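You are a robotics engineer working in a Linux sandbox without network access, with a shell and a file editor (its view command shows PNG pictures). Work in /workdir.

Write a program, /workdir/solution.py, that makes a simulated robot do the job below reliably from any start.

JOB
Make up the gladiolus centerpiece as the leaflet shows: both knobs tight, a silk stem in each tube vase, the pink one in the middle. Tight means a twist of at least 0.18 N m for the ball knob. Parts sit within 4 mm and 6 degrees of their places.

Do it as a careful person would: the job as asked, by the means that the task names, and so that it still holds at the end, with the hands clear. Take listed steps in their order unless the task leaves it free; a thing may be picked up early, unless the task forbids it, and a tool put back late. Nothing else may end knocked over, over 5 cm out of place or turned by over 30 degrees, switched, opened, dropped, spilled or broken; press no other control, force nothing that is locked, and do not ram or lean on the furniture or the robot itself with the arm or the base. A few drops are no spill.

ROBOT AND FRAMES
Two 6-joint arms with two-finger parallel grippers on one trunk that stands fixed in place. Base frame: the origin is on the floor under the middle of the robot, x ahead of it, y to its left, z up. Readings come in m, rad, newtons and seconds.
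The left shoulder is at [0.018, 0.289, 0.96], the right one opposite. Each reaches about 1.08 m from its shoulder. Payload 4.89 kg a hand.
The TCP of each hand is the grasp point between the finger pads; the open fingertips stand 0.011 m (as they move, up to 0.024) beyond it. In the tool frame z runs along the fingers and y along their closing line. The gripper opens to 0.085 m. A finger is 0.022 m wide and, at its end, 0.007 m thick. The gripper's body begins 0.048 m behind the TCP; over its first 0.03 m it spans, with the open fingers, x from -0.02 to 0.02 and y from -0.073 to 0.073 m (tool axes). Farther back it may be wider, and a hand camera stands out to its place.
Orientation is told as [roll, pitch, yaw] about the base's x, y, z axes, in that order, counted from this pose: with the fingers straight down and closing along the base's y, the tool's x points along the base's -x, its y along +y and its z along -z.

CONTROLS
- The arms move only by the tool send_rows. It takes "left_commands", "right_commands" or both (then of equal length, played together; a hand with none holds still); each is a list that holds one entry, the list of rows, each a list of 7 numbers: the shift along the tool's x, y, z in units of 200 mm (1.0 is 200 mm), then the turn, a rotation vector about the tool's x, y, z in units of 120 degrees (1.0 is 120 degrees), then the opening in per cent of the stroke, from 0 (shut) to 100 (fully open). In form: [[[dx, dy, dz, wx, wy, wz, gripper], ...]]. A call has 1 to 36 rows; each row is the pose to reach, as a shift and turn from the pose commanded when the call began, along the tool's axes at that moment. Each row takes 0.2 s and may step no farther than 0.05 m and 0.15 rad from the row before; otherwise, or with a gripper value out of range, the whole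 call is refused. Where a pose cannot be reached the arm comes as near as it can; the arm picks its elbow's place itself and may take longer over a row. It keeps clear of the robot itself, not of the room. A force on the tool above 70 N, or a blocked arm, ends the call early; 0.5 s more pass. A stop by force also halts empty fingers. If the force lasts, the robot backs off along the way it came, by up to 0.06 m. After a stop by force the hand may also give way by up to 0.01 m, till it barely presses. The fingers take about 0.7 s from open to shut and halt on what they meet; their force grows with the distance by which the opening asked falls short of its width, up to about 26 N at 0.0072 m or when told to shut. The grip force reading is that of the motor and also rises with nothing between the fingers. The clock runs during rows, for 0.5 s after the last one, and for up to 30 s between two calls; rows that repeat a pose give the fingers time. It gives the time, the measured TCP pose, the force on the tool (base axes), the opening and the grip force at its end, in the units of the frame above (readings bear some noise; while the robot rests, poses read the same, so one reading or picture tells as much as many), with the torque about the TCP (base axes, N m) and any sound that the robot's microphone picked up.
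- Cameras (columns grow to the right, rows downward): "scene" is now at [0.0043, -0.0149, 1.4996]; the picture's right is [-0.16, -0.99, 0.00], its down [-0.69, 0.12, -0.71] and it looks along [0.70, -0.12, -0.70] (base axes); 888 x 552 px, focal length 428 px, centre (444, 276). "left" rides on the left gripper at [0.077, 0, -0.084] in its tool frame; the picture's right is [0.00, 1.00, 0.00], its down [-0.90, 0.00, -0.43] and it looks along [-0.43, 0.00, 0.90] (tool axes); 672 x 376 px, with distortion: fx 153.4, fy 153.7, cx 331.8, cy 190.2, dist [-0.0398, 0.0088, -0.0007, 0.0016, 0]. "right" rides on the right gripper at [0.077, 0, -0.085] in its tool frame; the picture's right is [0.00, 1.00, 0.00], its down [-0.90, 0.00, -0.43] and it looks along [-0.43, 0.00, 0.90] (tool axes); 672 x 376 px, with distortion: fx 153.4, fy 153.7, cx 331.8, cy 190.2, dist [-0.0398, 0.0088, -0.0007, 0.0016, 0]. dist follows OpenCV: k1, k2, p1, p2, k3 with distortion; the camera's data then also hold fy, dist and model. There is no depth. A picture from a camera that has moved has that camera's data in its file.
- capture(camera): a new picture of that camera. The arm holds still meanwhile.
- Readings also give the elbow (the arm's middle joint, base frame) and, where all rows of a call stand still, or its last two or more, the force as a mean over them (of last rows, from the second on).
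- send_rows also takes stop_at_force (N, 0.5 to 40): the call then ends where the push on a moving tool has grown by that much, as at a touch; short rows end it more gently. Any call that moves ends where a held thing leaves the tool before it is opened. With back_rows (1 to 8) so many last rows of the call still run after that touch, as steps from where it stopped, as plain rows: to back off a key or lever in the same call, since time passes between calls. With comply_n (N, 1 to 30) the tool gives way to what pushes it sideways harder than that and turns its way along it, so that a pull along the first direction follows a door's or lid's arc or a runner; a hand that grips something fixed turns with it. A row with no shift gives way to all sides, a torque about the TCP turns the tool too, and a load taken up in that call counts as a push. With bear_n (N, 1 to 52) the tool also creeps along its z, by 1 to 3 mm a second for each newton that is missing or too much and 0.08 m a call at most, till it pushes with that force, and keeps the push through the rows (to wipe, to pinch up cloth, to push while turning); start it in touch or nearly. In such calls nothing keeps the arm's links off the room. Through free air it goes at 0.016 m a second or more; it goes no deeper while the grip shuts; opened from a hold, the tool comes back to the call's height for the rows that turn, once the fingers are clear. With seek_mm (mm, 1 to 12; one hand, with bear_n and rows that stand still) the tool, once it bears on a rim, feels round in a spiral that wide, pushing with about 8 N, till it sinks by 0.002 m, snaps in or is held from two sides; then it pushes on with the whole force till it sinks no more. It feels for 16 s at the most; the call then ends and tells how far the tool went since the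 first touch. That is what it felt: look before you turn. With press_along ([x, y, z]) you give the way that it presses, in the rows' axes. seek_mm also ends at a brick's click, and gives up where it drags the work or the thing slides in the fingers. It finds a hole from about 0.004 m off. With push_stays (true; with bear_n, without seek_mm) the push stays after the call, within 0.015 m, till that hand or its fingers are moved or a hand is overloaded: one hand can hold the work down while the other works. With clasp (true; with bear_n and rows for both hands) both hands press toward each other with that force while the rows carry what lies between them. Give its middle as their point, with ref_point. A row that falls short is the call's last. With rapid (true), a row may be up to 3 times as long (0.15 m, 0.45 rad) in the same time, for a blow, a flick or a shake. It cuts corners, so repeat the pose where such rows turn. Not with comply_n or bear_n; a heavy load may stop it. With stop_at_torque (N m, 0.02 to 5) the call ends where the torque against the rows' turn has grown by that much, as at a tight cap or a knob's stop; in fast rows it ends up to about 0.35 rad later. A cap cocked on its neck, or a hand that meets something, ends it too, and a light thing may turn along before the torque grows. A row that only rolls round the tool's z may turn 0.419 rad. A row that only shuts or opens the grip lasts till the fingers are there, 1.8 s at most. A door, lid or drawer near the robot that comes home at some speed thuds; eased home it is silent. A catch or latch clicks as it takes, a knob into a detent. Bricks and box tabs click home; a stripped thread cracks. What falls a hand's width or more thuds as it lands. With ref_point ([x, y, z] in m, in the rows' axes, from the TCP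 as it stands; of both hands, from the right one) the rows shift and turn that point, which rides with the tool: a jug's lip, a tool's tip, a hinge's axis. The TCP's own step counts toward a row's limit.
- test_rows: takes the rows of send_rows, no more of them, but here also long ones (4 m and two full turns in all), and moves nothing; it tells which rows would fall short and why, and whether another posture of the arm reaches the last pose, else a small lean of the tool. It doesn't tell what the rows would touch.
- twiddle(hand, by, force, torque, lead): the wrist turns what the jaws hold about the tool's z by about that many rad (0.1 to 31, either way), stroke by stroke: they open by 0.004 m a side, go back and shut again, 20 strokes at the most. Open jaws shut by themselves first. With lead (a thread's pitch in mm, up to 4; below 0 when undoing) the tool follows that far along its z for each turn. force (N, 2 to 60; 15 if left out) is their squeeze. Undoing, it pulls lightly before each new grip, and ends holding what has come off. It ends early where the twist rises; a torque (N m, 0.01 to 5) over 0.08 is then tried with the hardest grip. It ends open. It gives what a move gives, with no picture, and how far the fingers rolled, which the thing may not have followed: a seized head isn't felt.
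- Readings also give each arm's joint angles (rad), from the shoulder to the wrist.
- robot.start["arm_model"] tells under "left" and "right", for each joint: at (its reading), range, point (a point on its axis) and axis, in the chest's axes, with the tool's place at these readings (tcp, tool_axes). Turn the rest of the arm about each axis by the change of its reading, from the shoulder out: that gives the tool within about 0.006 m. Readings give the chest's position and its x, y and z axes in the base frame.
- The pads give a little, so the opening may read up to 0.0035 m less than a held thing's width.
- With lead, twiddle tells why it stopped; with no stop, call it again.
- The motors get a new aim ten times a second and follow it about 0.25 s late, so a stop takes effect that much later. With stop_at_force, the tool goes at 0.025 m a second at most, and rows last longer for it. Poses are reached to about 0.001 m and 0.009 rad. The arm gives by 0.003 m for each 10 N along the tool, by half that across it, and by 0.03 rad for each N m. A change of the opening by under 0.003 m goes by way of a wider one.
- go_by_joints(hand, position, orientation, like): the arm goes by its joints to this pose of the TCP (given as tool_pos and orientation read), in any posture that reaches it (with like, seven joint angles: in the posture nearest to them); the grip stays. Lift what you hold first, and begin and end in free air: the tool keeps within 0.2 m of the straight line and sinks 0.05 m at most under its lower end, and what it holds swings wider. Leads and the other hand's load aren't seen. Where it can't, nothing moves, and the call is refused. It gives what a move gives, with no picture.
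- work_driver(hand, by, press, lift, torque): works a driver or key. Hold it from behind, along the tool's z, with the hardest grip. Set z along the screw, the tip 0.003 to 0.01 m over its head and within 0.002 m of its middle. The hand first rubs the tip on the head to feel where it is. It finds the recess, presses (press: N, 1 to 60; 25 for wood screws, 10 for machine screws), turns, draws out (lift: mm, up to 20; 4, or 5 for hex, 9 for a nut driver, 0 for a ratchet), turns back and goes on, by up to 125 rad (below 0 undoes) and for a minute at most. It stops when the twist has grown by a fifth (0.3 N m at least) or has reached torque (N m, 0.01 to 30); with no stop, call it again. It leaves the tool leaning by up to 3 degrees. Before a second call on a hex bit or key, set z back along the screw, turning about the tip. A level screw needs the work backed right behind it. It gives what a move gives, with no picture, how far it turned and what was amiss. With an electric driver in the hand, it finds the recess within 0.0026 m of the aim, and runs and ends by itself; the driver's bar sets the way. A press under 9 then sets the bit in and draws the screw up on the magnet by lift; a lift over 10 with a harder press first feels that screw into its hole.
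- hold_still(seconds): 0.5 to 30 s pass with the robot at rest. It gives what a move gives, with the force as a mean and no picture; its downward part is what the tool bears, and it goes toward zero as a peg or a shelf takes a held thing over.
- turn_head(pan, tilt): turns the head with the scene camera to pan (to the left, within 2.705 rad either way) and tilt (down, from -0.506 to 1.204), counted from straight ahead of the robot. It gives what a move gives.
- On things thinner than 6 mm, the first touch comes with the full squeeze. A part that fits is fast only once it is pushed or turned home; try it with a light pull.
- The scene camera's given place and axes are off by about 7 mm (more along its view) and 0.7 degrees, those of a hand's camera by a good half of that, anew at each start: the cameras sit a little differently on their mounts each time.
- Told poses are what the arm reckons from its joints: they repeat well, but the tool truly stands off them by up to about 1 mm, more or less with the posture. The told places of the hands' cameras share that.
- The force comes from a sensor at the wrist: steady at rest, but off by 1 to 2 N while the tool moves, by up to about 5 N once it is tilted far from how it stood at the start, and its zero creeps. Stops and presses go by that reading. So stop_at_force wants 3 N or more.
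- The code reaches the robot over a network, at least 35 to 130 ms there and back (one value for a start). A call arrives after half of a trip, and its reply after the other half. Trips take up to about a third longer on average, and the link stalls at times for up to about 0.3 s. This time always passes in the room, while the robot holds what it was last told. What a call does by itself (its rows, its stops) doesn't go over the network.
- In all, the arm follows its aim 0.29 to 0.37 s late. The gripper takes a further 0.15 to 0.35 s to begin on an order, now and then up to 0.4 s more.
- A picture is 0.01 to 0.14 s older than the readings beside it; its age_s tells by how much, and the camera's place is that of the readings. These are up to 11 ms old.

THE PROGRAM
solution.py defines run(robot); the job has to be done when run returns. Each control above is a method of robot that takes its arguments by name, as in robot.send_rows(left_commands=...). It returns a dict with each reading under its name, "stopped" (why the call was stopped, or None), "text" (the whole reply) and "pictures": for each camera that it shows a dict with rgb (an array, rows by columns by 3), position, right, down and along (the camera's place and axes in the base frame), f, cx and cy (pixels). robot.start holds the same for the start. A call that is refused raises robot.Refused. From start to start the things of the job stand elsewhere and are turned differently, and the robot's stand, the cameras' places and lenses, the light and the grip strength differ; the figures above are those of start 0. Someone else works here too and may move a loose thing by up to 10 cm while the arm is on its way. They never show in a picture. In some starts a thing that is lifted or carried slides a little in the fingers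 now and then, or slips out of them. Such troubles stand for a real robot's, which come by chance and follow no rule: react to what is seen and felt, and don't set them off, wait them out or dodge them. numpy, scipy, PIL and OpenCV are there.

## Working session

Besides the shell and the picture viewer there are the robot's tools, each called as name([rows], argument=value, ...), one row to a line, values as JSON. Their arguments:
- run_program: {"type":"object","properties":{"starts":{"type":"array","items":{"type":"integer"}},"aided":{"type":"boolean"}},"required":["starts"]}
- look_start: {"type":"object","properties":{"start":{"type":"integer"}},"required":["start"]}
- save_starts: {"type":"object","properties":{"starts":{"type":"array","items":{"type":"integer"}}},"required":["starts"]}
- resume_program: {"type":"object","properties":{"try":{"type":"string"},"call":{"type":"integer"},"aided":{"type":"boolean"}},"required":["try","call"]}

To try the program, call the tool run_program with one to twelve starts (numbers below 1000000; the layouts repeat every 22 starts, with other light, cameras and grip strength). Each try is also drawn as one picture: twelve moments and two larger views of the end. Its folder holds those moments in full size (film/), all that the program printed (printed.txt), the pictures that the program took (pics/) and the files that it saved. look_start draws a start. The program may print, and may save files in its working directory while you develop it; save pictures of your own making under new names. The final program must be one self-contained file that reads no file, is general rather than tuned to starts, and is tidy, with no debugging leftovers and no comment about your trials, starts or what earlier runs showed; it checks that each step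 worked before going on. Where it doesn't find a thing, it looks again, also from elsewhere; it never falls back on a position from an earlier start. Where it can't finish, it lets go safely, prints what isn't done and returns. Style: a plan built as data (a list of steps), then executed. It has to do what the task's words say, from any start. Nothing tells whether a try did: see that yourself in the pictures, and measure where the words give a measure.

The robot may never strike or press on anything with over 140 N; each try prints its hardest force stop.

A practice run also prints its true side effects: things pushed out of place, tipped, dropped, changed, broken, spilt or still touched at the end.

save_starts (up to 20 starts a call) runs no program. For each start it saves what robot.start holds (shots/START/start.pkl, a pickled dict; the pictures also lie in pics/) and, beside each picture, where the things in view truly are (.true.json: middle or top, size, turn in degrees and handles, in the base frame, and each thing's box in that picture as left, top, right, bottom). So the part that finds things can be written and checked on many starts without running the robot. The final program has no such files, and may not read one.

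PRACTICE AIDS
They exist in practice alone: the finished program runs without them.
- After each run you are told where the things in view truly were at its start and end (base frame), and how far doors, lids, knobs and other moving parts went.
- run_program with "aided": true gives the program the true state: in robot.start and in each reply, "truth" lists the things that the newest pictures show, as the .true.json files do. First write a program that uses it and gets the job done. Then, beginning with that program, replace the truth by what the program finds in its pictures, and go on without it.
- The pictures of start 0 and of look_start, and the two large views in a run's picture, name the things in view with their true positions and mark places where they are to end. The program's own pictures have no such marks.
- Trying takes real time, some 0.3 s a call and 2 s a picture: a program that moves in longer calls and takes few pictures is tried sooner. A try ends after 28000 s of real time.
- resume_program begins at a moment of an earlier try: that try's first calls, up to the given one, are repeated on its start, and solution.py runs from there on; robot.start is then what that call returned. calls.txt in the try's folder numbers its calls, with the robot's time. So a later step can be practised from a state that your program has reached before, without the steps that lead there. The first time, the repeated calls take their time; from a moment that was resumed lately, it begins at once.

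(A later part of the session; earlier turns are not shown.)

View /workdir/v/a.png

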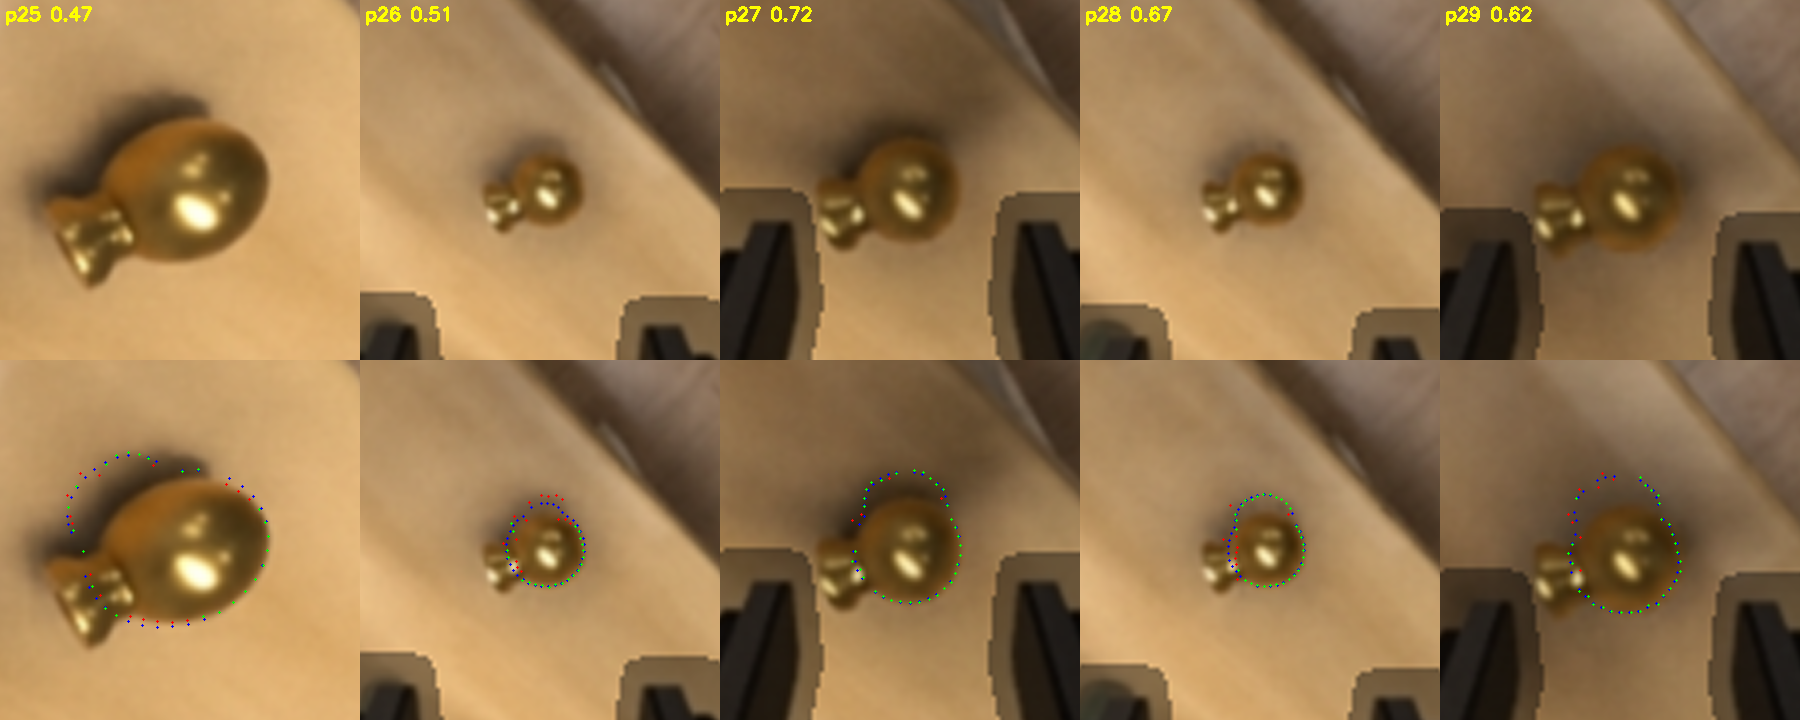

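```bash
cd /workdir && wc -l src/*.py && cat src/a_head.py src/b_view.py src/c_fit.py
```

```text
  119 src/a_head.py
   52 src/b_view.py
  220 src/c_fit.py
   33 src/d_hand.py
  156 src/e_arm.py
  192 src/f_kinds.py
   62 src/g_find.py
  225 src/h_bench.py
  319 src/i_plan.py
  528 src/j_job.py
   86 src/z_dev.py
 1992 total
"""Assembles the gladiolus centerpiece: rail, two knobs, three tube vases, three stems."""
import itertools
from dataclasses import dataclass, field, replace
from functools import cached_property

import cv2
import numpy as np
from scipy import ndimage
from scipy.spatial.transform import Rotation

# The bench and the parts, in metres.
TABLE, BENCH_FRONT = 0.74, 0.6
BOARD_LENGTH = 0.27
BASE_WIDTH, BASE_TOP, SOCKET_DEPTH = 0.085, 0.026, 0.014
RAIL_WIDTH, RAIL_THICKNESS = 0.046, 0.012
HOLDER_LENGTH, HOLDER_WIDTH, HOLDER_TOP, HOLDER_FLOOR = 0.19, 0.06, 0.026, 0.006
HOLES, HOLDER_HOLES, HOLE_RADIUS = (-0.07, 0.0, 0.07), (-0.065, 0.0, 0.065), 0.013
POSTS, POST_RADIUS, COLLAR_RADIUS, STUD_RADIUS = (-0.118, 0.118), 0.005, 0.008, 0.003
COLLAR_TOP, STUD_TOP = 0.108, 0.128
RAIL_TOP = COLLAR_TOP + RAIL_THICKNESS
KNOB_RADIUS, KNOB_CENTRE, KNOB_FOOT = 0.013, 0.020, 0.009
TUBE_RADIUS, TUBE_LENGTH = 0.0125, 0.145
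STEM_RADIUS, STEM_LENGTH, STALK_LENGTH, BLOOM_RADIUS, STEM_REST = 0.0039, 0.358, 0.158, 0.034, 0.037
SHEET_WIDTH, SHEET_LEAN, SHEET_TOP = 0.42, 0.134, 0.265

X, Y, Z = np.eye(3)
TOOL_DOWN = np.diag([-1.0, 1.0, -1.0])


class Failed(Exception):
    """A step did not work out."""


# ---------------------------------------------------------------- poses (4 x 4 matrices)

def pose(position=(0, 0, 0), axes=np.eye(3)):
    matrix = np.eye(4)
    matrix[:3, :3], matrix[:3, 3] = axes, position
    return matrix


def turn(vector):
    return Rotation.from_rotvec(np.asarray(vector, float)).as_matrix()


def turn_vector(axes):
    return Rotation.from_matrix(axes[:3, :3]).as_rotvec()


def flat(x, y, yaw=0.0, z=TABLE):
    return pose((x, y, z), turn(Z * yaw))


def nudge(six):
    """The pose for a shift and a rotation vector."""
    return pose(six[:3], turn(six[3:]))


def shifted(frame, shift):
    return pose(frame[:3, 3] + shift, frame[:3, :3])


def inverse(frame):
    return pose(-frame[:3, :3].T @ frame[:3, 3], frame[:3, :3].T)


def tidy(frame):
    """The pose freed of rounding errors."""
    return pose(frame[:3, 3], Rotation.from_matrix(frame[:3, :3]).as_matrix())


def apply(frame, points):
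    return np.asarray(points, float) @ frame[:3, :3].T + frame[:3, 3]


def carried(frames, points):
    """The points as they lie in each of many poses."""
    return points @ np.swapaxes(frames[..., :3, :3], -1, -2) + frames[..., None, :3, 3]


def spun(angle):
    return pose(axes=turn(Z * angle))


def displacement(first, second):
    """How far two poses are apart, a turn counting as at a lever of 0.13 m."""
    return norm((first - second)[:3, 3]) + 0.13 * norm(turn_vector(inverse(first) @ second))


def yaw_of(frame):
    return bearing(frame[:3, 0])


def heading(angle):
    return np.stack([np.cos(angle), np.sin(angle), np.zeros_like(angle)], -1)


def bearing(vector):
    return np.arctan2(vector[..., 1], vector[..., 0])


def wrap(angle):
    return (angle + np.pi) % (2 * np.pi) - np.pi


def norm(vectors):
    return np.linalg.norm(vectors, axis=-1)


def unit(vectors):
    return vectors / np.maximum(norm(vectors), 1e-12)[..., None]


def along(origin, axis):
    """A pose at origin whose z is the given axis, turned as little as can be."""
    side = np.cross(Z, axis)
    return pose(origin, turn(unit(side) * np.arctan2(norm(side), axis[2])))


# ---------------------------------------------------------------- pictures

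class View:
    """A picture with its camera. All views of one camera share `mount`, the error of its told place."""

    def __init__(self, picture, mount):
        self.rgb = cv2.GaussianBlur(picture['rgb'].astype(np.float32), (0, 0), 0.6)
        axes = np.array([picture['right'], picture['down'], picture['along']], float).T
        self.told = pose(picture['position'], Rotation.from_matrix(axes).as_matrix())
        self.focal = np.array([picture['f'], picture.get('fy', picture['f'])])
        self.centre = np.array([picture['cx'], picture['cy']])
        self.lens = np.array(picture.get('dist', np.zeros(5)), float)
        self.mount = mount
        self.free = np.ones(self.rgb.shape[:2], np.float32)
        self.tool = None

    @property
    def frame(self):
        return self.told @ nudge(self.mount)

    @property
    def eye(self):
        return self.frame[:3, 3]

    def project(self, points):
        local = apply(inverse(self.frame), points)
        x, y = np.moveaxis(local[..., :2] / np.maximum(local[..., 2:], 1e-3), -1, 0)
        k1, k2, p1, p2, k3 = self.lens
        r = x * x + y * y
        gain = 1 + r * (k1 + r * (k2 + r * k3))
        bent = np.stack([x * gain + 2 * p1 * x * y + p2 * (r + 2 * x * x),
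                         y * gain + 2 * p2 * x * y + p1 * (r + 2 * y * y)], -1)
        return np.clip(bent * self.focal + self.centre, -3000, 3000)

    def sample(self, pixels, image=None):
        """The image's values at an array of pixels of any shape."""
        image = self.rgb if image is None else image
        spots = np.asarray(pixels, np.float32).reshape(-1, 2)
        padded = np.pad(spots, ((0, 1024 - len(spots) % 1024), (0, 0))).reshape(-1, 1024, 2)
        values = cv2.remap(image, padded, None, cv2.INTER_LINEAR).reshape((-1,) + image.shape[2:])
        return values[:len(spots)].reshape(np.shape(pixels)[:-1] + image.shape[2:])

    def shows(self, pixels):
        return self.sample(pixels, self.free) > 0.99

    def hide(self, points, margin=2):
        """Marks the hull of these points as hidden."""
        hull = cv2.convexHull(np.round(self.project(points)).astype(np.int32))
        cv2.fillConvexPoly(self.free, hull, 0)
        cv2.polylines(self.free, [hull], True, 0, 2 * margin + 1)


# ---------------------------------------------------------------- outlines of the parts
# An outline lists edge points in the part's frame: point (3), tangent (3), outward direction (3), sort of edge.

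RIM, WOOD, BRASS, GOLD, GLASS, LEAF = range(6)


def edges(points, tangent, outward, sort):
    return np.column_stack(np.broadcast_arrays(points, tangent, outward) + (np.full(len(points), sort),))


def ring(x, z, radius, count, sort=RIM):
    spokes = heading(np.arange(count) * 2 * np.pi / count)
    return edges((x, 0, z) + radius * spokes, np.cross(Z, spokes), spokes, sort)


def board(length, width, top, holes):
    lengthwise = np.linspace(-0.48, 0.48, 40)[:, None] * length * X
    crosswise = np.linspace(-0.42, 0.42, 10)[:, None] * width * Y
    return np.vstack([edges(lengthwise + (0, s * width / 2, top), X, s * Y, WOOD) for s in (-1, 1)]
                     + [edges(crosswise + (s * length / 2, 0, top), Y, s * X, WOOD) for s in (-1, 1)]
                     + [ring(x, top, HOLE_RADIUS, 28) for x in holes])


def cylinder(eye, x, low, high, radius, count, sort):
    """The two sides of a cylinder along z as they show from eye."""
    toward = (eye - (x, 0, 0)) * (1, 1, 0)
    if norm(toward) < 1.3 * radius:
        return np.zeros((0, 10))
    axis = (x, 0, 0) + np.linspace(low, high, count)[:, None] * Z
    spokes = heading(bearing(toward) + np.arccos(radius / norm(toward)) * np.array([-1, 1]))
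    return np.vstack([edges(axis + radius * spoke, Z, spoke, sort) for spoke in spokes])


def base_outline(eye):
    posts = [cylinder(eye, x, BASE_TOP + 0.012, COLLAR_TOP - 0.014, POST_RADIUS, 12, BRASS) for x in POSTS]
    return np.vstack([board(BOARD_LENGTH, BASE_WIDTH, BASE_TOP, HOLES)] + posts)


def rail_outline(eye):
    return np.vstack([board(BOARD_LENGTH, RAIL_WIDTH, RAIL_THICKNESS, HOLES)]
                     + [ring(x, RAIL_THICKNESS, 0.0034, 12) for x in POSTS])


def stand_outline(eye):
    top = board(BOARD_LENGTH, RAIL_WIDTH, RAIL_TOP, HOLES)
    return np.vstack([top, base_outline(eye)[::2]])


def holder_outline(eye):
    return board(HOLDER_LENGTH, HOLDER_WIDTH, HOLDER_TOP, HOLDER_HOLES)


def knob_outline(eye):
    centre = KNOB_CENTRE * Z
    share = KNOB_RADIUS / norm(eye - centre)
    circle = ring(0, KNOB_RADIUS * share, KNOB_RADIUS * np.sqrt(1 - share ** 2), 36)
    points, tangent, outward = (circle[:, k:k + 3] @ along(centre, unit(eye - centre))[:3, :3].T for k in (0, 3, 6))
    ball = edges(centre + points, tangent, outward, GOLD)
    rim = ring(0, 0, KNOB_FOOT, 28, GOLD)
    rim = rim[(((eye - rim[:, :3]) * (rim[:, 6:9] + 0.3 * Z)).sum(1) > 0) != (eye[2] < 0)]
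    foot = np.vstack([rim, cylinder(eye, 0, 0.002, 0.004, KNOB_FOOT - 0.001, 2, GOLD)])

    def passes(model, point):
        return norm(np.cross(point - eye, unit(model[:, :3] - eye)))

    return np.vstack([ball[passes(ball, 0.004 * Z) > KNOB_FOOT], foot[passes(foot, centre) > KNOB_RADIUS + 0.001]])


def tube_outline(eye):
    """The sides, the outer arcs of both ends, and the arc of the mouth where two layers of glass give way to one."""
    def arc(z, radius, outward, is_outer):
        rim = ring(0, z, radius, 48, GLASS)
        sight = eye - rim[:, :3]
        rim = rim[((sight * rim[:, 6:9]).sum(1) > 0) ^ (sight @ outward > 0) == is_outer]
        return edges(rim[:, :3], rim[:, 3:6], rim[:, 6:9] * (1 if is_outer else -1) + outward, GLASS)

    return np.vstack([cylinder(eye, 0, 0.004, TUBE_LENGTH - 0.004, TUBE_RADIUS, 24, GLASS), arc(0, TUBE_RADIUS, -Z, True),
                      arc(TUBE_LENGTH, TUBE_RADIUS, Z, True), arc(TUBE_LENGTH, INNER, Z, False)])


INNER=.011
def stem_outline(eye):
    across = heading(bearing(eye) + np.pi / 2)
    foot = edges(STEM_RADIUS * np.linspace(-0.3, 0.3, 8)[:, None] * across, across, -Z, LEAF)
    return np.vstack([cylinder(eye, 0, 0.008, STALK_LENGTH - 0.01, STEM_RADIUS, 30, LEAF), foot])


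def sheet_points(across, up):
    """Points on a leaflet's leaning sheet, given in shares of its width and height."""
    across, up = np.broadcast_arrays(across, up)
    return np.column_stack([SHEET_LEAN * up.ravel(), SHEET_WIDTH * across.ravel(), SHEET_TOP * up.ravel()])


def leaflet_outline(eye):
    sides = [edges(sheet_points(s / 2, np.linspace(0.05, 0.9, 20)), (SHEET_LEAN, 0, SHEET_TOP), s * Y, WOOD) for s in (-1, 1)]
    return np.vstack(sides + [edges(sheet_points(np.linspace(-0.48, 0.48, 40), 0), Y, -X, WOOD)])


# ---------------------------------------------------------------- fitting outlines to pictures

def edge_strength(colours, sorts):
    """How much each step of the inside-to-outside colour profiles looks like its sort of edge."""
    red, green, blue = np.moveaxis(colours + 4, -1, 0)
    light = (red + green + blue) / 3
    level = light.max(axis=1, keepdims=True)
    brighter = np.gradient(light, axis=1) / level
    yellower = np.gradient((red - blue) / (red + blue), axis=1)
    redder, bluer = (np.gradient(channel, axis=1) / channel.max(axis=1, keepdims=True) for channel in (red, blue))
    less_green = np.maximum(np.gradient(red - green, axis=1), 0) / level
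    change = np.sqrt((np.gradient(colours, axis=1) ** 2).mean(-1)) / level
    strengths = [brighter, np.hypot(change, 1.5 * yellower), np.hypot(change, yellower), bluer, redder,
                 np.sqrt(2 * less_green * change)]
    return np.choose(sorts[:, None].astype(int), strengths)


class Match:
    """The edges of one picture that lie within `reach` pixels of a part's outline."""

    def __init__(self, view, frame, kind, others, reach):
        eye = apply(inverse(frame), view.eye)
        model = kind.outline(eye)
        points = model[:, :3]
        pixels, ahead, out = view.project(apply(frame, [points, points + 1e-4 * model[:, 3:6], points + 1e-4 * model[:, 6:9]]))
        normals = unit((ahead - pixels)[:, ::-1] * (1, -1))
        normals *= np.sign(((out - pixels) * normals).sum(1))[:, None]
        steps = np.arange(-reach - 1, reach + 1.01, 0.5)
        lines = pixels[:, None] + steps[:, None] * normals[:, None]
        hidden = kind.body.hides(eye, points, own=True) | others.hides(view.eye, apply(frame, points))
        shown = view.shows(lines).all(1) & ~hidden
        self.view, self.looked_for = view, int(shown.sum())
        strength = edge_strength(view.sample(lines), model[:, 9])
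        inner = strength[:, 1:-1]
        peaks = (inner > strength[:, :-2]) & (inner >= strength[:, 2:])
        liking = np.sqrt(np.maximum(inner, 0)) * np.exp(-0.5 * (steps[1:-1] / reach) ** 2)
        best = np.argmax(liking * peaks, 1)
        rows = np.arange(len(best))
        before, peak, after = (strength[rows, best + k] for k in range(3))
        offsets = steps[best + 1] + 0.25 * (before - after) / np.minimum(before - 2 * peak + after, -1e-9)
        found = shown & peaks[rows, best] & (peak > 0.012)
        self.points, self.normals = points[found], normals[found]
        self.pixels = pixels[found] + offsets[found, None] * self.normals
        self.weights = np.minimum(peak[found] / 0.04, 1.0)

    def misses(self, frame):
        return ((self.view.project(apply(frame, self.points)) - self.pixels) * self.normals).sum(1)


@dataclass(eq=False)
class Fit:
    """A part's pose as fitted to some pictures.

    `freedom` maps the coordinates of the part's frame, or of the `pivot` pose, to how far they may be off.
    """
    kind: 'Kind'
    frame: np.ndarray
    views: list
    freedom: dict
    others: 'Solids'
    pivot: np.ndarray = None
    matches: list = field(default_factory=list)

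    def misses(self):
        return np.concatenate([match.misses(self.frame) for match in self.matches])

    @property
    def looked_for(self):
        return sum(match.looked_for for match in self.matches)

    @property
    def agreement(self):
        """The share of the outline in sight that lies on a clear edge."""
        trust = np.concatenate([match.weights for match in self.matches])
        return np.sqrt(trust[abs(self.misses()) < 0.8]).sum() / (self.looked_for + 4)


def adjust(fits, reaches=(5, 4, 3, 2, 1.5), mounts=()):
    """Moves the fits' poses, and the given (mount, spread) pairs, till the outlines lie on the edges."""
    spreads = np.array([s for f in fits for s in f.freedom.values()] + [s for _, six in mounts for s in six])
    pivots = [f.frame if f.pivot is None else f.pivot for f in fits]
    starts = [inverse(pivot) @ f.frame for f, pivot in zip(fits, pivots)]
    values = np.concatenate([np.zeros(len(spreads) - 6 * len(mounts))] + [mount for mount, _ in mounts])

    def place(vector):
        rest = iter(vector)
        for fit, pivot, start in zip(fits, pivots, starts):
            six = np.zeros(6)
            six[list(fit.freedom)] = [next(rest) for _ in fit.freedom]
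            fit.frame = pivot @ nudge(six) @ start
        for mount, _ in mounts:
            mount[:] = [next(rest) for _ in mount]

    def misses(vector):
        place(vector)
        return np.concatenate([f.misses() for f in fits])

    for reach in reaches:
        for fit in fits:
            fit.matches = [Match(view, fit.frame, fit.kind, fit.others, reach) for view in fit.views]
        trust = np.concatenate([m.weights for f in fits for m in f.matches])
        here = misses(values)
        slopes = np.column_stack([(misses(values + 1e-5 * step) - here) / 1e-5 for step in np.eye(len(values))])
        change = np.zeros(len(values))
        for scale in np.geomspace(reach, max(0.35, 0.15 * reach), 6):
            weighted = slopes.T * trust / (1 + ((here + slopes @ change) / scale) ** 2) ** 2
            change = -np.linalg.solve(weighted @ slopes + np.diag(spreads ** -2.0), weighted @ here + values / spreads ** 2)
        values = values + change
        place(values)
    return fits[0]


def refit(fit, reach=7):
    """The fit adjusted to the nearest edges, unless some within `reach` pixels suit it clearly better."""
    near, far = (adjust([replace(fit)], (*first, 3, 2, 1.5)) for first in ((3,), (reach, 0.7 * reach, 4)))
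    return far if far.agreement > near.agreement + 0.12 else near


HAND_MOUNT = (0.004,) * 3 + (0.007,) * 3
HEAD_MOUNT = (0.007,) * 3 + (0.012,) * 3
```

```bash
cd /workdir && cat src/d_hand.py src/e_arm.py
```

```text
# ---------------------------------------------------------------- the hand's shape (tool frame)

def fingertip(width):
    """How far the fingertips stand beyond the TCP at this opening."""
    return 0.024 - 0.94 * (0.0568 - np.sqrt(0.057 ** 2 - (width / 2 - 0.005) ** 2))


def corners(xs, ys, zs):
    return np.array(list(itertools.product(xs, ys, zs)))


def hand_hulls(width):
    """Convex pieces that cover what the hand's own camera sees of it."""
    half, tip = width / 2, fingertip(width)
    hulls = [corners((-0.02, 0.02), (-0.04, 0.04), (-0.054, -0.07))]
    for side in (-1, 1):
        joint = corners((-0.018, 0.018), side * (half + np.array([-0.001, 0.03])), (tip - 0.04, tip - 0.056))
        hulls.append(corners((-0.011, 0.011), side * (half + np.array([0, 0.012])), (tip, tip - 0.045)))
        hulls.append(np.vstack([joint, corners((-0.02, 0.02), (side * 0.006, side * 0.073), (-0.075,))]))
    return hulls


def hand_balls(width):
    """Rows of centre and radius of balls that cover the hand."""
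    half, tip = width / 2, fingertip(width)
    finger = [(x, half + 0.006, tip - back, 0.006) for x in (-0.005, 0.005) for back in (0.006, 0.018, 0.032)]
    linkage = [(0, half + 0.015, tip - 0.052, 0.016), (0, 0.05, -0.072, 0.022), (0, 0.019, -0.068, 0.023)]
    side = np.array(finger + linkage)
    middle = [(0, 0, z, 0.045) for z in (-0.115, -0.16, -0.21)]
    fittings = [(0.083, 0, -0.1, 0.026), (0.05, 0, -0.11, 0.02), (-0.038, 0, -0.104, 0.028)]
    return np.vstack([side, side * (1, -1, 1, 1), middle, fittings])


# ---------------------------------------------------------------- arms

UPPER_ARM, FOREARM, WRIST_OFFSET, WRIST_LINK, TOOL_LENGTH, LINK_RADIUS = 0.425, 0.392, 0.134, 0.1, 0.242, 0.06
STROKE = 0.085


def tool_axes(yaw=0.0, pitch=0.0, roll=0.0):
    """Fingers down and turned by yaw; then swung away from the camera's side by pitch and sideways by roll."""
    return Rotation.from_euler('ZYX', [yaw, -pitch, roll]).as_matrix() @ TOOL_DOWN


def blend(start, end, count):
    """Evenly spaced poses on the shortest way from start (left out) to end."""
    shares = np.arange(1, count + 1)[:, None] / count
    frames = np.tile(start, (count, 1, 1))
    frames[:, :3, 3] += shares * (end - start)[:3, 3]
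    frames[:, :3, :3] = start[:3, :3] @ turn(shares * turn_vector(inverse(start) @ end))
    return frames


def trace(waypoints, pace=0.04, swing=0.13):
    """The poses, one to a row, that lead from the first waypoint through the others."""
    legs = []
    for start, end in zip(waypoints, waypoints[1:]):
        size = max(norm((end - start)[:3, 3]) / pace, norm(turn_vector(inverse(start) @ end)) / swing)
        legs.append(blend(start, end, int(size) + 1))
    return np.concatenate(legs)


class Link:
    """The line to the robot, with its newest readings."""

    def __init__(self, robot):
        self.robot, self.readings = robot, dict(robot.start)

    def call(self, control, **arguments):
        try:
            reply = getattr(self.robot, control)(**arguments)
        except self.robot.Refused as refusal:
            raise Failed(f'{control} was refused: {refusal}') from refusal
        self.readings.update(reply)
        return reply

    def view(self, camera, mount):
        return View(self.call('capture', camera=camera)['pictures'][camera], mount)


class Arm:
    """One arm with its hand and its camera."""

    def __init__(self, link, side):
        self.link, self.side = link, side
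        self.inward = 1 if side == 'right' else -1
        start = link.robot.start
        self.root = np.add(start['arm_model'][side]['point'][0], start['chest position'])
        self.mount = np.zeros(6)
        self.camera = inverse(self.frame) @ View(start['pictures'][side], self.mount).told
        self.opening = STROKE
        self.aim = self.frame
        self.home = pose((0.45, -0.63 * self.inward, 1.15), tool_axes())
        self.load = self.as_gripped = None

    def read(self, name):
        return self.link.readings[f'{self.side}_{name}']

    @property
    def frame(self):
        return pose(self.read('tool_pos'), Rotation.from_euler('xyz', self.read('orientation')).as_matrix() @ TOOL_DOWN)

    @property
    def width(self):
        return self.read('grip_width')

    @property
    def force(self):
        return np.array(self.read('force'))

    @property
    def balls(self):
        """Balls that cover the hand and its load, in the tool frame."""
        if self.load is None:
            return hand_balls(self.opening)
        balls = self.load.kind.body.balls
        return np.vstack([hand_balls(self.width), np.column_stack([apply(self.load.local, balls[:, :3]), balls[:, 3]])])

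    def posture(self, frames):
        """For tool poses: how far they are inside the arm's range (m), the last joint, and elbow and wrist points."""
        tool_x, tool_z = frames[..., :3, 0], frames[..., :3, 2]
        wrist = frames[..., :3, 3] - TOOL_LENGTH * tool_z - self.root
        aside = np.arcsin(WRIST_OFFSET / np.maximum(norm(wrist[..., :2]), WRIST_OFFSET))
        azimuth = np.arctan2(wrist[..., 1], wrist[..., 0]) - self.inward * aside
        forward = np.stack([np.cos(azimuth), np.sin(azimuth), 0 * azimuth], -1)
        leftward = np.cross(Z, forward)
        link = np.cross(tool_z, leftward)
        squareness, link = norm(link), unit(link)
        knuckle = wrist - WRIST_LINK * link
        ahead, above = (knuckle * forward).sum(-1), knuckle[..., 2]
        span = np.hypot(ahead, above)
        lift = np.arccos(np.clip((span ** 2 + UPPER_ARM ** 2 - FOREARM ** 2) / (2 * span * UPPER_ARM), -1, 1))
        lift = (lift + np.arctan2(above, ahead))[..., None]
        elbow = UPPER_ARM * (np.cos(lift) * forward + np.sin(lift) * Z)
        roll = np.arctan2((np.cross(tool_x, link) * tool_z).sum(-1), -(tool_x * link).sum(-1))
        slack = np.minimum.reduce([UPPER_ARM + FOREARM - 0.008 - span, span - 0.25, 0.2 * (2.95 - abs(roll)),
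                                   0.2 * (squareness - 0.35), 0.2 * ((link * forward).sum(-1) + 0.2)])
        forearm_end = knuckle - self.inward * WRIST_OFFSET * leftward
        return slack, roll, np.stack([(elbow + 2 * forearm_end) / 3, forearm_end, knuckle, wrist], -2) + self.root

    def send(self, frames, opening=None, **options):
        """Plays the poses as rows. Tells whether a force or torque stopped them."""
        self.opening = self.opening if opening is None else opening
        grip = float(np.clip(100 * self.opening / STROKE, 0, 100))
        for first in range(0, len(frames), 36):
            steps = inverse(self.aim) @ np.array(frames[first:first + 36])
            turns = Rotation.from_matrix(steps[:, :3, :3]).as_rotvec()
            rows = np.column_stack([steps[:, :3, 3] / 0.2, turns / np.radians(120), np.full(len(steps), grip)])
            reply = self.link.call('send_rows', **{f'{self.side}_commands': [rows.tolist()]}, **options)
            stopped = bool(reply['stopped']) or 'out of reach' in reply['text']
            self.aim = self.frame if stopped else tidy(frames[first + len(steps) - 1])
            if self.load is not None and ('left the tool' in reply['text'] or self.width < 0.003):
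                name, self.load = self.load.kind.name, None
                raise Failed(f'the {name} has slipped out of the {self.side} hand')
            if stopped:
                return True
        return False

    def move(self, *waypoints, pace=0.04, swing=0.13, rest=2, **options):
        legs = [list(trace(leg, pace, swing)) for leg in zip((self.aim,) + waypoints, waypoints)]
        return self.send([frame for leg in legs for frame in leg + leg[-1:] * rest], **options)

    def ease(self, goal, force=15, rest=2):
        """Goes to a nearby pose, but stops where something pushes back with this force. Tells whether it stopped."""
        return self.move(goal, pace=0.004, rest=rest, stop_at_force=force)

    def settle(self, goal):
        """Goes to a nearby pose as exactly as the arm can. Tells whether the way was free."""
        for _ in range(4):
            if self.ease(goal):
                return False
            if displacement(goal, self.frame) < 0.0009:
                break
            self.aim = blend(self.aim, self.frame, 3)[1]
        return True

    def grip(self, opening):
        self.send([self.aim] * 2, opening)

    def look(self):
        """A picture with the hand masked out. Its place is reckoned from the tool's, so that the two agree."""
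        view = self.link.view(self.side, self.mount)
        view.tool = pose(self.read('tool_pos'), view.told[:3, :3] @ self.camera[:3, :3].T)
        view.told = view.tool @ self.camera
        for hull in hand_hulls(self.width):
            view.hide(apply(view.tool, hull), 4)
        return view
```

```bash
cd /workdir && cat src/f_kinds.py src/g_find.py
```

```text
# ---------------------------------------------------------------- solids

def block(length, width, low, high, x=0.0):
    return pose((x, 0, (low + high) / 2)), (length / 2, width / 2, (high - low) / 2), 0.0


def rod(radius, low, high, x=0.0):
    return pose((x, 0, (low + high) / 2)), (radius, radius, (high - low) / 2), radius


class Solids:
    """Boxes whose upright edges may be rounded, each given as (pose, half sizes, radius)."""

    def __init__(self, pieces):
        self.pieces = list(pieces)
        self.inward = np.array([inverse(frame) for frame, _, _ in self.pieces]).reshape(-1, 4, 4)
        self.half = np.array([half for _, half, _ in self.pieces]).reshape(-1, 3)
        self.radius = np.array([radius for _, _, radius in self.pieces])

    def local(self, points):
        turned = np.asarray(points) @ self.inward[:, :3, :3].reshape(-1, 3).T
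        return turned.reshape(np.shape(points)[:-1] + self.half.shape) + self.inward[:, :3, 3]

    def distance(self, points):
        """How far each point is from the nearest solid; about zero or less inside one."""
        x, y, z = np.moveaxis(abs(self.local(points)) - self.half, -1, 0)
        beside = np.hypot(np.maximum(x + self.radius, 0), np.maximum(y + self.radius, 0)) - self.radius
        return np.hypot(np.maximum(beside, 0), np.maximum(z, 0)).min(-1, initial=1.0)

    def hides(self, eye, points, own=False):
        """Which points lie in or behind a solid; a part's own solid does not hide the points on it."""
        start, ends = self.local(eye), self.local(points)
        sight = np.where(ends == start, 1e-9, ends - start)
        near, far = np.sort([(side * self.half - start) / sight for side in (-1, 1)], 0)
        crossed = np.maximum(near.max(-1), 0) < np.minimum(far.min(-1), 1)
        on_it = (abs(ends) < self.half + 0.0015).all(-1)
        return (crossed & ~(on_it & own)).any(-1)

    @cached_property
    def balls(self):
        """Rows of centre and radius that fill the solids."""
        rows = []
        for frame, half, _ in self.pieces:
            radius = min(half)
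            spans = [np.linspace(radius - h, h - radius, 1 + int(np.ceil((h - radius) / max(radius, 0.009)))) for h in half]
            rows += [(*centre, radius) for centre in apply(frame, corners(*spans))]
        return np.array(rows)


# ---------------------------------------------------------------- what marks a part in a picture

@dataclass(frozen=True)
class Cue:
    """A way in which a spot differs from its surroundings: a mix of log red, green and blue."""
    mix: tuple
    surroundings: float
    level: float


DARK = Cue((-0.33, -0.33, -0.33), 0.07, 0.35)
PALE = Cue((-1, 0, 1), 0.25, 0.12)
WHITE = Cue((-1, 0, 1), 0.7, 0.3)
GOLDEN = Cue((0.5, 0.5, -1), 0.09, 0.35)
GREEN = Cue((-1, 1, 0), 0.11, 0.13)
STALK = Cue((-1, 1.3, -0.3), 0.03, 0.15)
PETAL = Cue((0, -1, 1), 0.25, 0.15)


def board_marks(length, width, top, holes, pale=1.0):
    hollows = [ring(x, top, 0.006, 4)[:, :3] for x in holes]
    face = corners(np.linspace(-0.45, 0.45, 14) * length, (-0.018, 0.018), (top,))
    between = corners(holes[-1] * np.array([-1.33, -0.5, 0.5, 1.33]), (-0.006, 0.006), (top,))
    beside = corners(np.linspace(-0.4, 0.4, 5) * length, np.array([-1, 1]) * (width / 2 + 0.01), (top,))
    return [(DARK, 1.0, np.vstack(hollows)), (DARK, -0.5, face), (DARK, -0.5, between),
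            (PALE, 0.5 * pale, face), (PALE, -0.3 * pale, beside)]


def axis_points(*heights):
    return corners((0,), (0,), heights)


def ball_marks(height):
    return [(GOLDEN, 1.0, ring(0, height, 0.007, 6)[:, :3]), (GOLDEN, -1.0, ring(0, height, 0.024, 12)[:, :3])]


POST_MARKS = [(GOLDEN, 0.6, corners(POSTS, (0,), (0.05, 0.085)))]
BASE_MARKS = board_marks(BOARD_LENGTH, BASE_WIDTH, BASE_TOP, HOLES) + POST_MARKS
RAIL_MARKS = board_marks(BOARD_LENGTH, RAIL_WIDTH, RAIL_THICKNESS, HOLES)
STAND_MARKS = board_marks(BOARD_LENGTH, RAIL_WIDTH, RAIL_TOP, HOLES) + POST_MARKS
HOLDER_MARKS = board_marks(HOLDER_LENGTH, HOLDER_WIDTH, HOLDER_TOP, HOLDER_HOLES, pale=0)
KNOB_MARKS = ball_marks(KNOB_CENTRE)
TUBE_MARKS = [(GREEN, 1.0, np.vstack([ring(0, z, 0.005, 3)[:, :3] for z in (0.005, 0.04, 0.07, 0.1, 0.14)])),
              (GREEN, -0.2, axis_points(-0.03, 0.18))]
LYING_TUBE_MARKS = [(GREEN, 1.0, corners((0,), (-0.006, 0.006), np.linspace(0.005, 0.14, 7))),
                    (GREEN, -0.3, axis_points(-0.02, 0.165))]
STEM_MARKS = [(STALK, 1.0, axis_points(*np.linspace(0.005, 0.15, 12))), (STALK, -0.3, axis_points(-0.012, -0.02)),
              (PETAL, 0.5, corners((0,), (-0.012, 0.012), np.linspace(0.175, 0.27, 5)))]
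LEAFLET_MARKS = [(WHITE, 1.0, sheet_points(np.linspace(-0.47, 0.47, 9), np.array([[0.03], [0.3]]))),
                 (WHITE, -0.5, sheet_points(np.linspace(-0.47, 0.47, 9), 0) - 0.015 * X),
                 (WHITE, -0.5, sheet_points(np.array([-0.54, 0.54]), 0.03))]


# ---------------------------------------------------------------- kinds of things

@dataclass(eq=False)
class Rest:
    """A way to rest on the bench, told from a level frame at `height` above it.

    The part may have any of the `poses` in that frame and shows `marks` there. `freedom` is how far it may be off from a
    first guess; `play` is what more it may be off by, which takes several pictures to tell.
    """
    height: float
    poses: np.ndarray
    marks: list
    yaws: np.ndarray
    freedom: dict
    play: dict

    def at(self, x, y, yaw=0.0):
        return flat(x, y, yaw, TABLE + self.height)

    def under(self, frame):
        """The level frame that goes with this pose of the part."""
        x, y, z = (frame @ inverse(self.poses[0]))[:3, 3]
        return flat(x, y, bearing(frame[:3, 1]) - np.pi / 2, z)


def standing(marks, yaws=(0,), height=0.0, play=()):
    freedom = {0: 0.02, 1: 0.02} | ({2: 0.0003, 5: 0.2} if len(yaws) > 1 else {})
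    return Rest(height, pose()[None], marks, np.radians(yaws), freedom, dict(play))


def sloping(middle, tilt):
    """The pose that puts the point `middle` up a part's axis at the origin, with the axis rising by tilt along x."""
    return pose(axes=turn(Y * (np.pi / 2 - tilt))) @ pose(-middle * Z)


def lying(marks, yaws, middle, height, tilt=0.0, play=()):
    frame = sloping(middle, tilt)
    rest = standing([(cue, weight, apply(frame, points)) for cue, weight, points in marks], yaws, height, play)
    return replace(rest, poses=frame[None])


def tumbled(ground):
    """A knob that has fallen over rests on its ball, with its foot on the ground or in the air."""
    poses = [spun(yaw) @ sloping(KNOB_CENTRE, tilt) for tilt in (0.2, -0.5, -1.1) for yaw in np.radians(range(0, 360, 30))]
    rest = standing(ball_marks(0), FULL_TURN[::2], ground + KNOB_RADIUS)
    return replace(rest, poses=np.array(poses), freedom=rest.freedom | {4: 0.2, 5: 0.5})


@dataclass(eq=False)
class Kind:
    """Its rests are the usual ones, the likeliest first; its perches are where it may come to lie on other things."""
    name: str
    outline: object
    body: Solids
    rests: list
    perches: list = ()
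    enough: float = 0.35
    sure: float = 0.55


HALF_TURN, FULL_TURN, PROPPED = range(0, 180, 3), range(0, 360, 3), {2: 0.012, 4: 0.12}
BASE_BODY = [block(BOARD_LENGTH, BASE_WIDTH, 0, BASE_TOP)] + [rod(COLLAR_RADIUS, BASE_TOP, STUD_TOP, x) for x in POSTS]
SHEET = pose(sheet_points(0, 0.5)[0] + 0.01 * X, turn(Y * np.arctan2(SHEET_LEAN, SHEET_TOP)))

BASE = Kind('base', base_outline, Solids(BASE_BODY), [standing(BASE_MARKS, HALF_TURN)])
STAND = Kind('stand', stand_outline, Solids(BASE_BODY + [block(BOARD_LENGTH, RAIL_WIDTH, COLLAR_TOP, RAIL_TOP)]),
             [standing(STAND_MARKS, HALF_TURN)], enough=0.27)
HOLDER = Kind('tube holder', holder_outline, Solids([block(HOLDER_LENGTH, HOLDER_WIDTH, 0, HOLDER_TOP)]),
              [standing(HOLDER_MARKS, HALF_TURN)], enough=0.45)
RAIL = Kind('rail', rail_outline, Solids([block(BOARD_LENGTH, RAIL_WIDTH, 0, RAIL_THICKNESS)]),
            [standing(RAIL_MARKS, HALF_TURN)],
            [standing(RAIL_MARKS, HALF_TURN, height, PROPPED | {3: 0.3}) for height in (0.012, BASE_TOP)])
KNOB = Kind('knob', knob_outline, Solids([rod(KNOB_RADIUS, 0, KNOB_CENTRE + KNOB_RADIUS)]),
            [standing(KNOB_MARKS), tumbled(0)], [standing(KNOB_MARKS, height=BASE_TOP), tumbled(BASE_TOP)],
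            enough=0.3, sure=0.5)
TUBE = Kind('tube vase', tube_outline, Solids([rod(TUBE_RADIUS, 0, TUBE_LENGTH)]),
            [standing(TUBE_MARKS), lying(LYING_TUBE_MARKS, FULL_TURN[::2], TUBE_LENGTH / 2, TUBE_RADIUS)],
            [lying(LYING_TUBE_MARKS, FULL_TURN[::2], TUBE_LENGTH / 2, height, tilt, PROPPED)
             for height, tilt in ((0.038, 0), (0.028, 0.22), (0.045, 0.5), (0.06, 0.9), (0.072, 1.25))], enough=0.3)
STEM = Kind('stem', stem_outline, Solids([rod(STEM_RADIUS, 0, STEM_LENGTH), rod(BLOOM_RADIUS, STALK_LENGTH, 0.295)]),
            [lying(STEM_MARKS, FULL_TURN, STALK_LENGTH, STEM_REST),
             lying(STEM_MARKS, FULL_TURN, STALK_LENGTH, 0.026, 0.14, {2: 0.004, 4: 0.03})],
            [lying(STEM_MARKS, FULL_TURN, STALK_LENGTH, height, tilt, PROPPED)
             for height in np.arange(0.03, 0.16, 0.025) for tilt in np.arange(-0.6, 0.9, 0.2)
             if min(height - 0.158 * np.sin(tilt), height + 0.2 * np.sin(tilt)) > -0.01])
LEAFLET = Kind('leaflet', leaflet_outline,
               Solids([(SHEET, (0.012, SHEET_WIDTH / 2, 0.15), 0.0), block(0.17, SHEET_WIDTH, 0, 0.03, 0.1)]),
               [standing(LEAFLET_MARKS, range(-15, 16, 3))], enough=0.27)


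# ---------------------------------------------------------------- searching pictures

CELL = 0.003


def level_grid(low, high):
    xs, ys = (np.arange(a, b, CELL) for a, b in zip(low, high))
    return np.stack(np.broadcast_arrays(xs[:, None], ys, TABLE), -1)


class Search:
    """Maps of a stretch of the bench, drawn from some pictures, in which parts are looked for by their marks."""
    UNSEEN = 0.3

    def __init__(self, views, low, high):
        self.views, self.low, self.high = views, np.array(low[:2]), np.array(high[:2])
        self.grid = level_grid(self.low - 0.25, self.high + 0.25)
        self.maps, self.found = {}, {}

    def contrast(self, view, cue, height):
        """The cue's strength in a level plane as one picture shows it, and how sharply it does so."""
        points = self.grid + height * Z
        pixels = view.project(points)
        shown = view.shows(pixels)
        values = 100 * np.log(view.sample(pixels) + 8) @ cue.mix
        values = np.where(shown, values - np.median(values[shown]) if shown.any() else 0, 0)
        window = int(cue.surroundings / CELL) | 1
        around = cv2.medianBlur(np.clip(values + 128.5, 0, 255).astype(np.uint8), window) - 128.0
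        sharpness = view.focal[0] / (norm(points - view.eye) + 0.15)
        return np.clip((values - around) / (100 * cue.level), 0, 1), shown * sharpness

    def strength(self, cue, height):
        key = cue, round(height / 0.004)
        if key not in self.maps:
            values, weights = np.moveaxis([self.contrast(view, cue, height) for view in self.views], 1, 0)
            self.maps[key] = (((values * weights).sum(0) + self.UNSEEN) / (weights.sum(0) + 1)).astype(np.float32)
        return self.maps[key]

    def scores(self, rest, frame, shape=(1, 1)):
        """How well a part's marks show about this level frame, and at so many cells from there along x and y."""
        total = np.zeros(shape, np.float32)
        last = np.subtract(self.grid.shape[:2], shape)
        for cue, weight, points in rest.marks:
            points = apply(frame, points) - self.grid[0, 0]
            cells = np.clip(np.round(points[:, :2] / CELL).astype(int), 0, last)
            for (i, j), height in zip(cells, points[:, 2]):
                total += np.float32(weight / len(points)) * self.strength(cue, height)[i:i + shape[0], j:j + shape[1]]
        return total / sum(max(weight, 0) for _, weight, _ in rest.marks)

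    def candidates(self, rest, count=30):
        """The likeliest level frames of a part that rests in this way, the best first."""
        if rest not in self.found:
            shape = tuple(((self.high - self.low) / CELL).astype(int) + 1)
            frames = [rest.at(*self.low, yaw) for yaw in rest.yaws]
            scores = np.array([self.scores(rest, frame, shape) for frame in frames])
            best = scores.max(0)
            peaks = np.argwhere(best == ndimage.maximum_filter(best, 9))
            peaks = peaks[np.argsort(-best[tuple(peaks.T)])[:count]]
            self.found[rest] = [shifted(frames[scores[:, i, j].argmax()], (i * CELL, j * CELL, 0)) for i, j in peaks]
        return self.found[rest]
```

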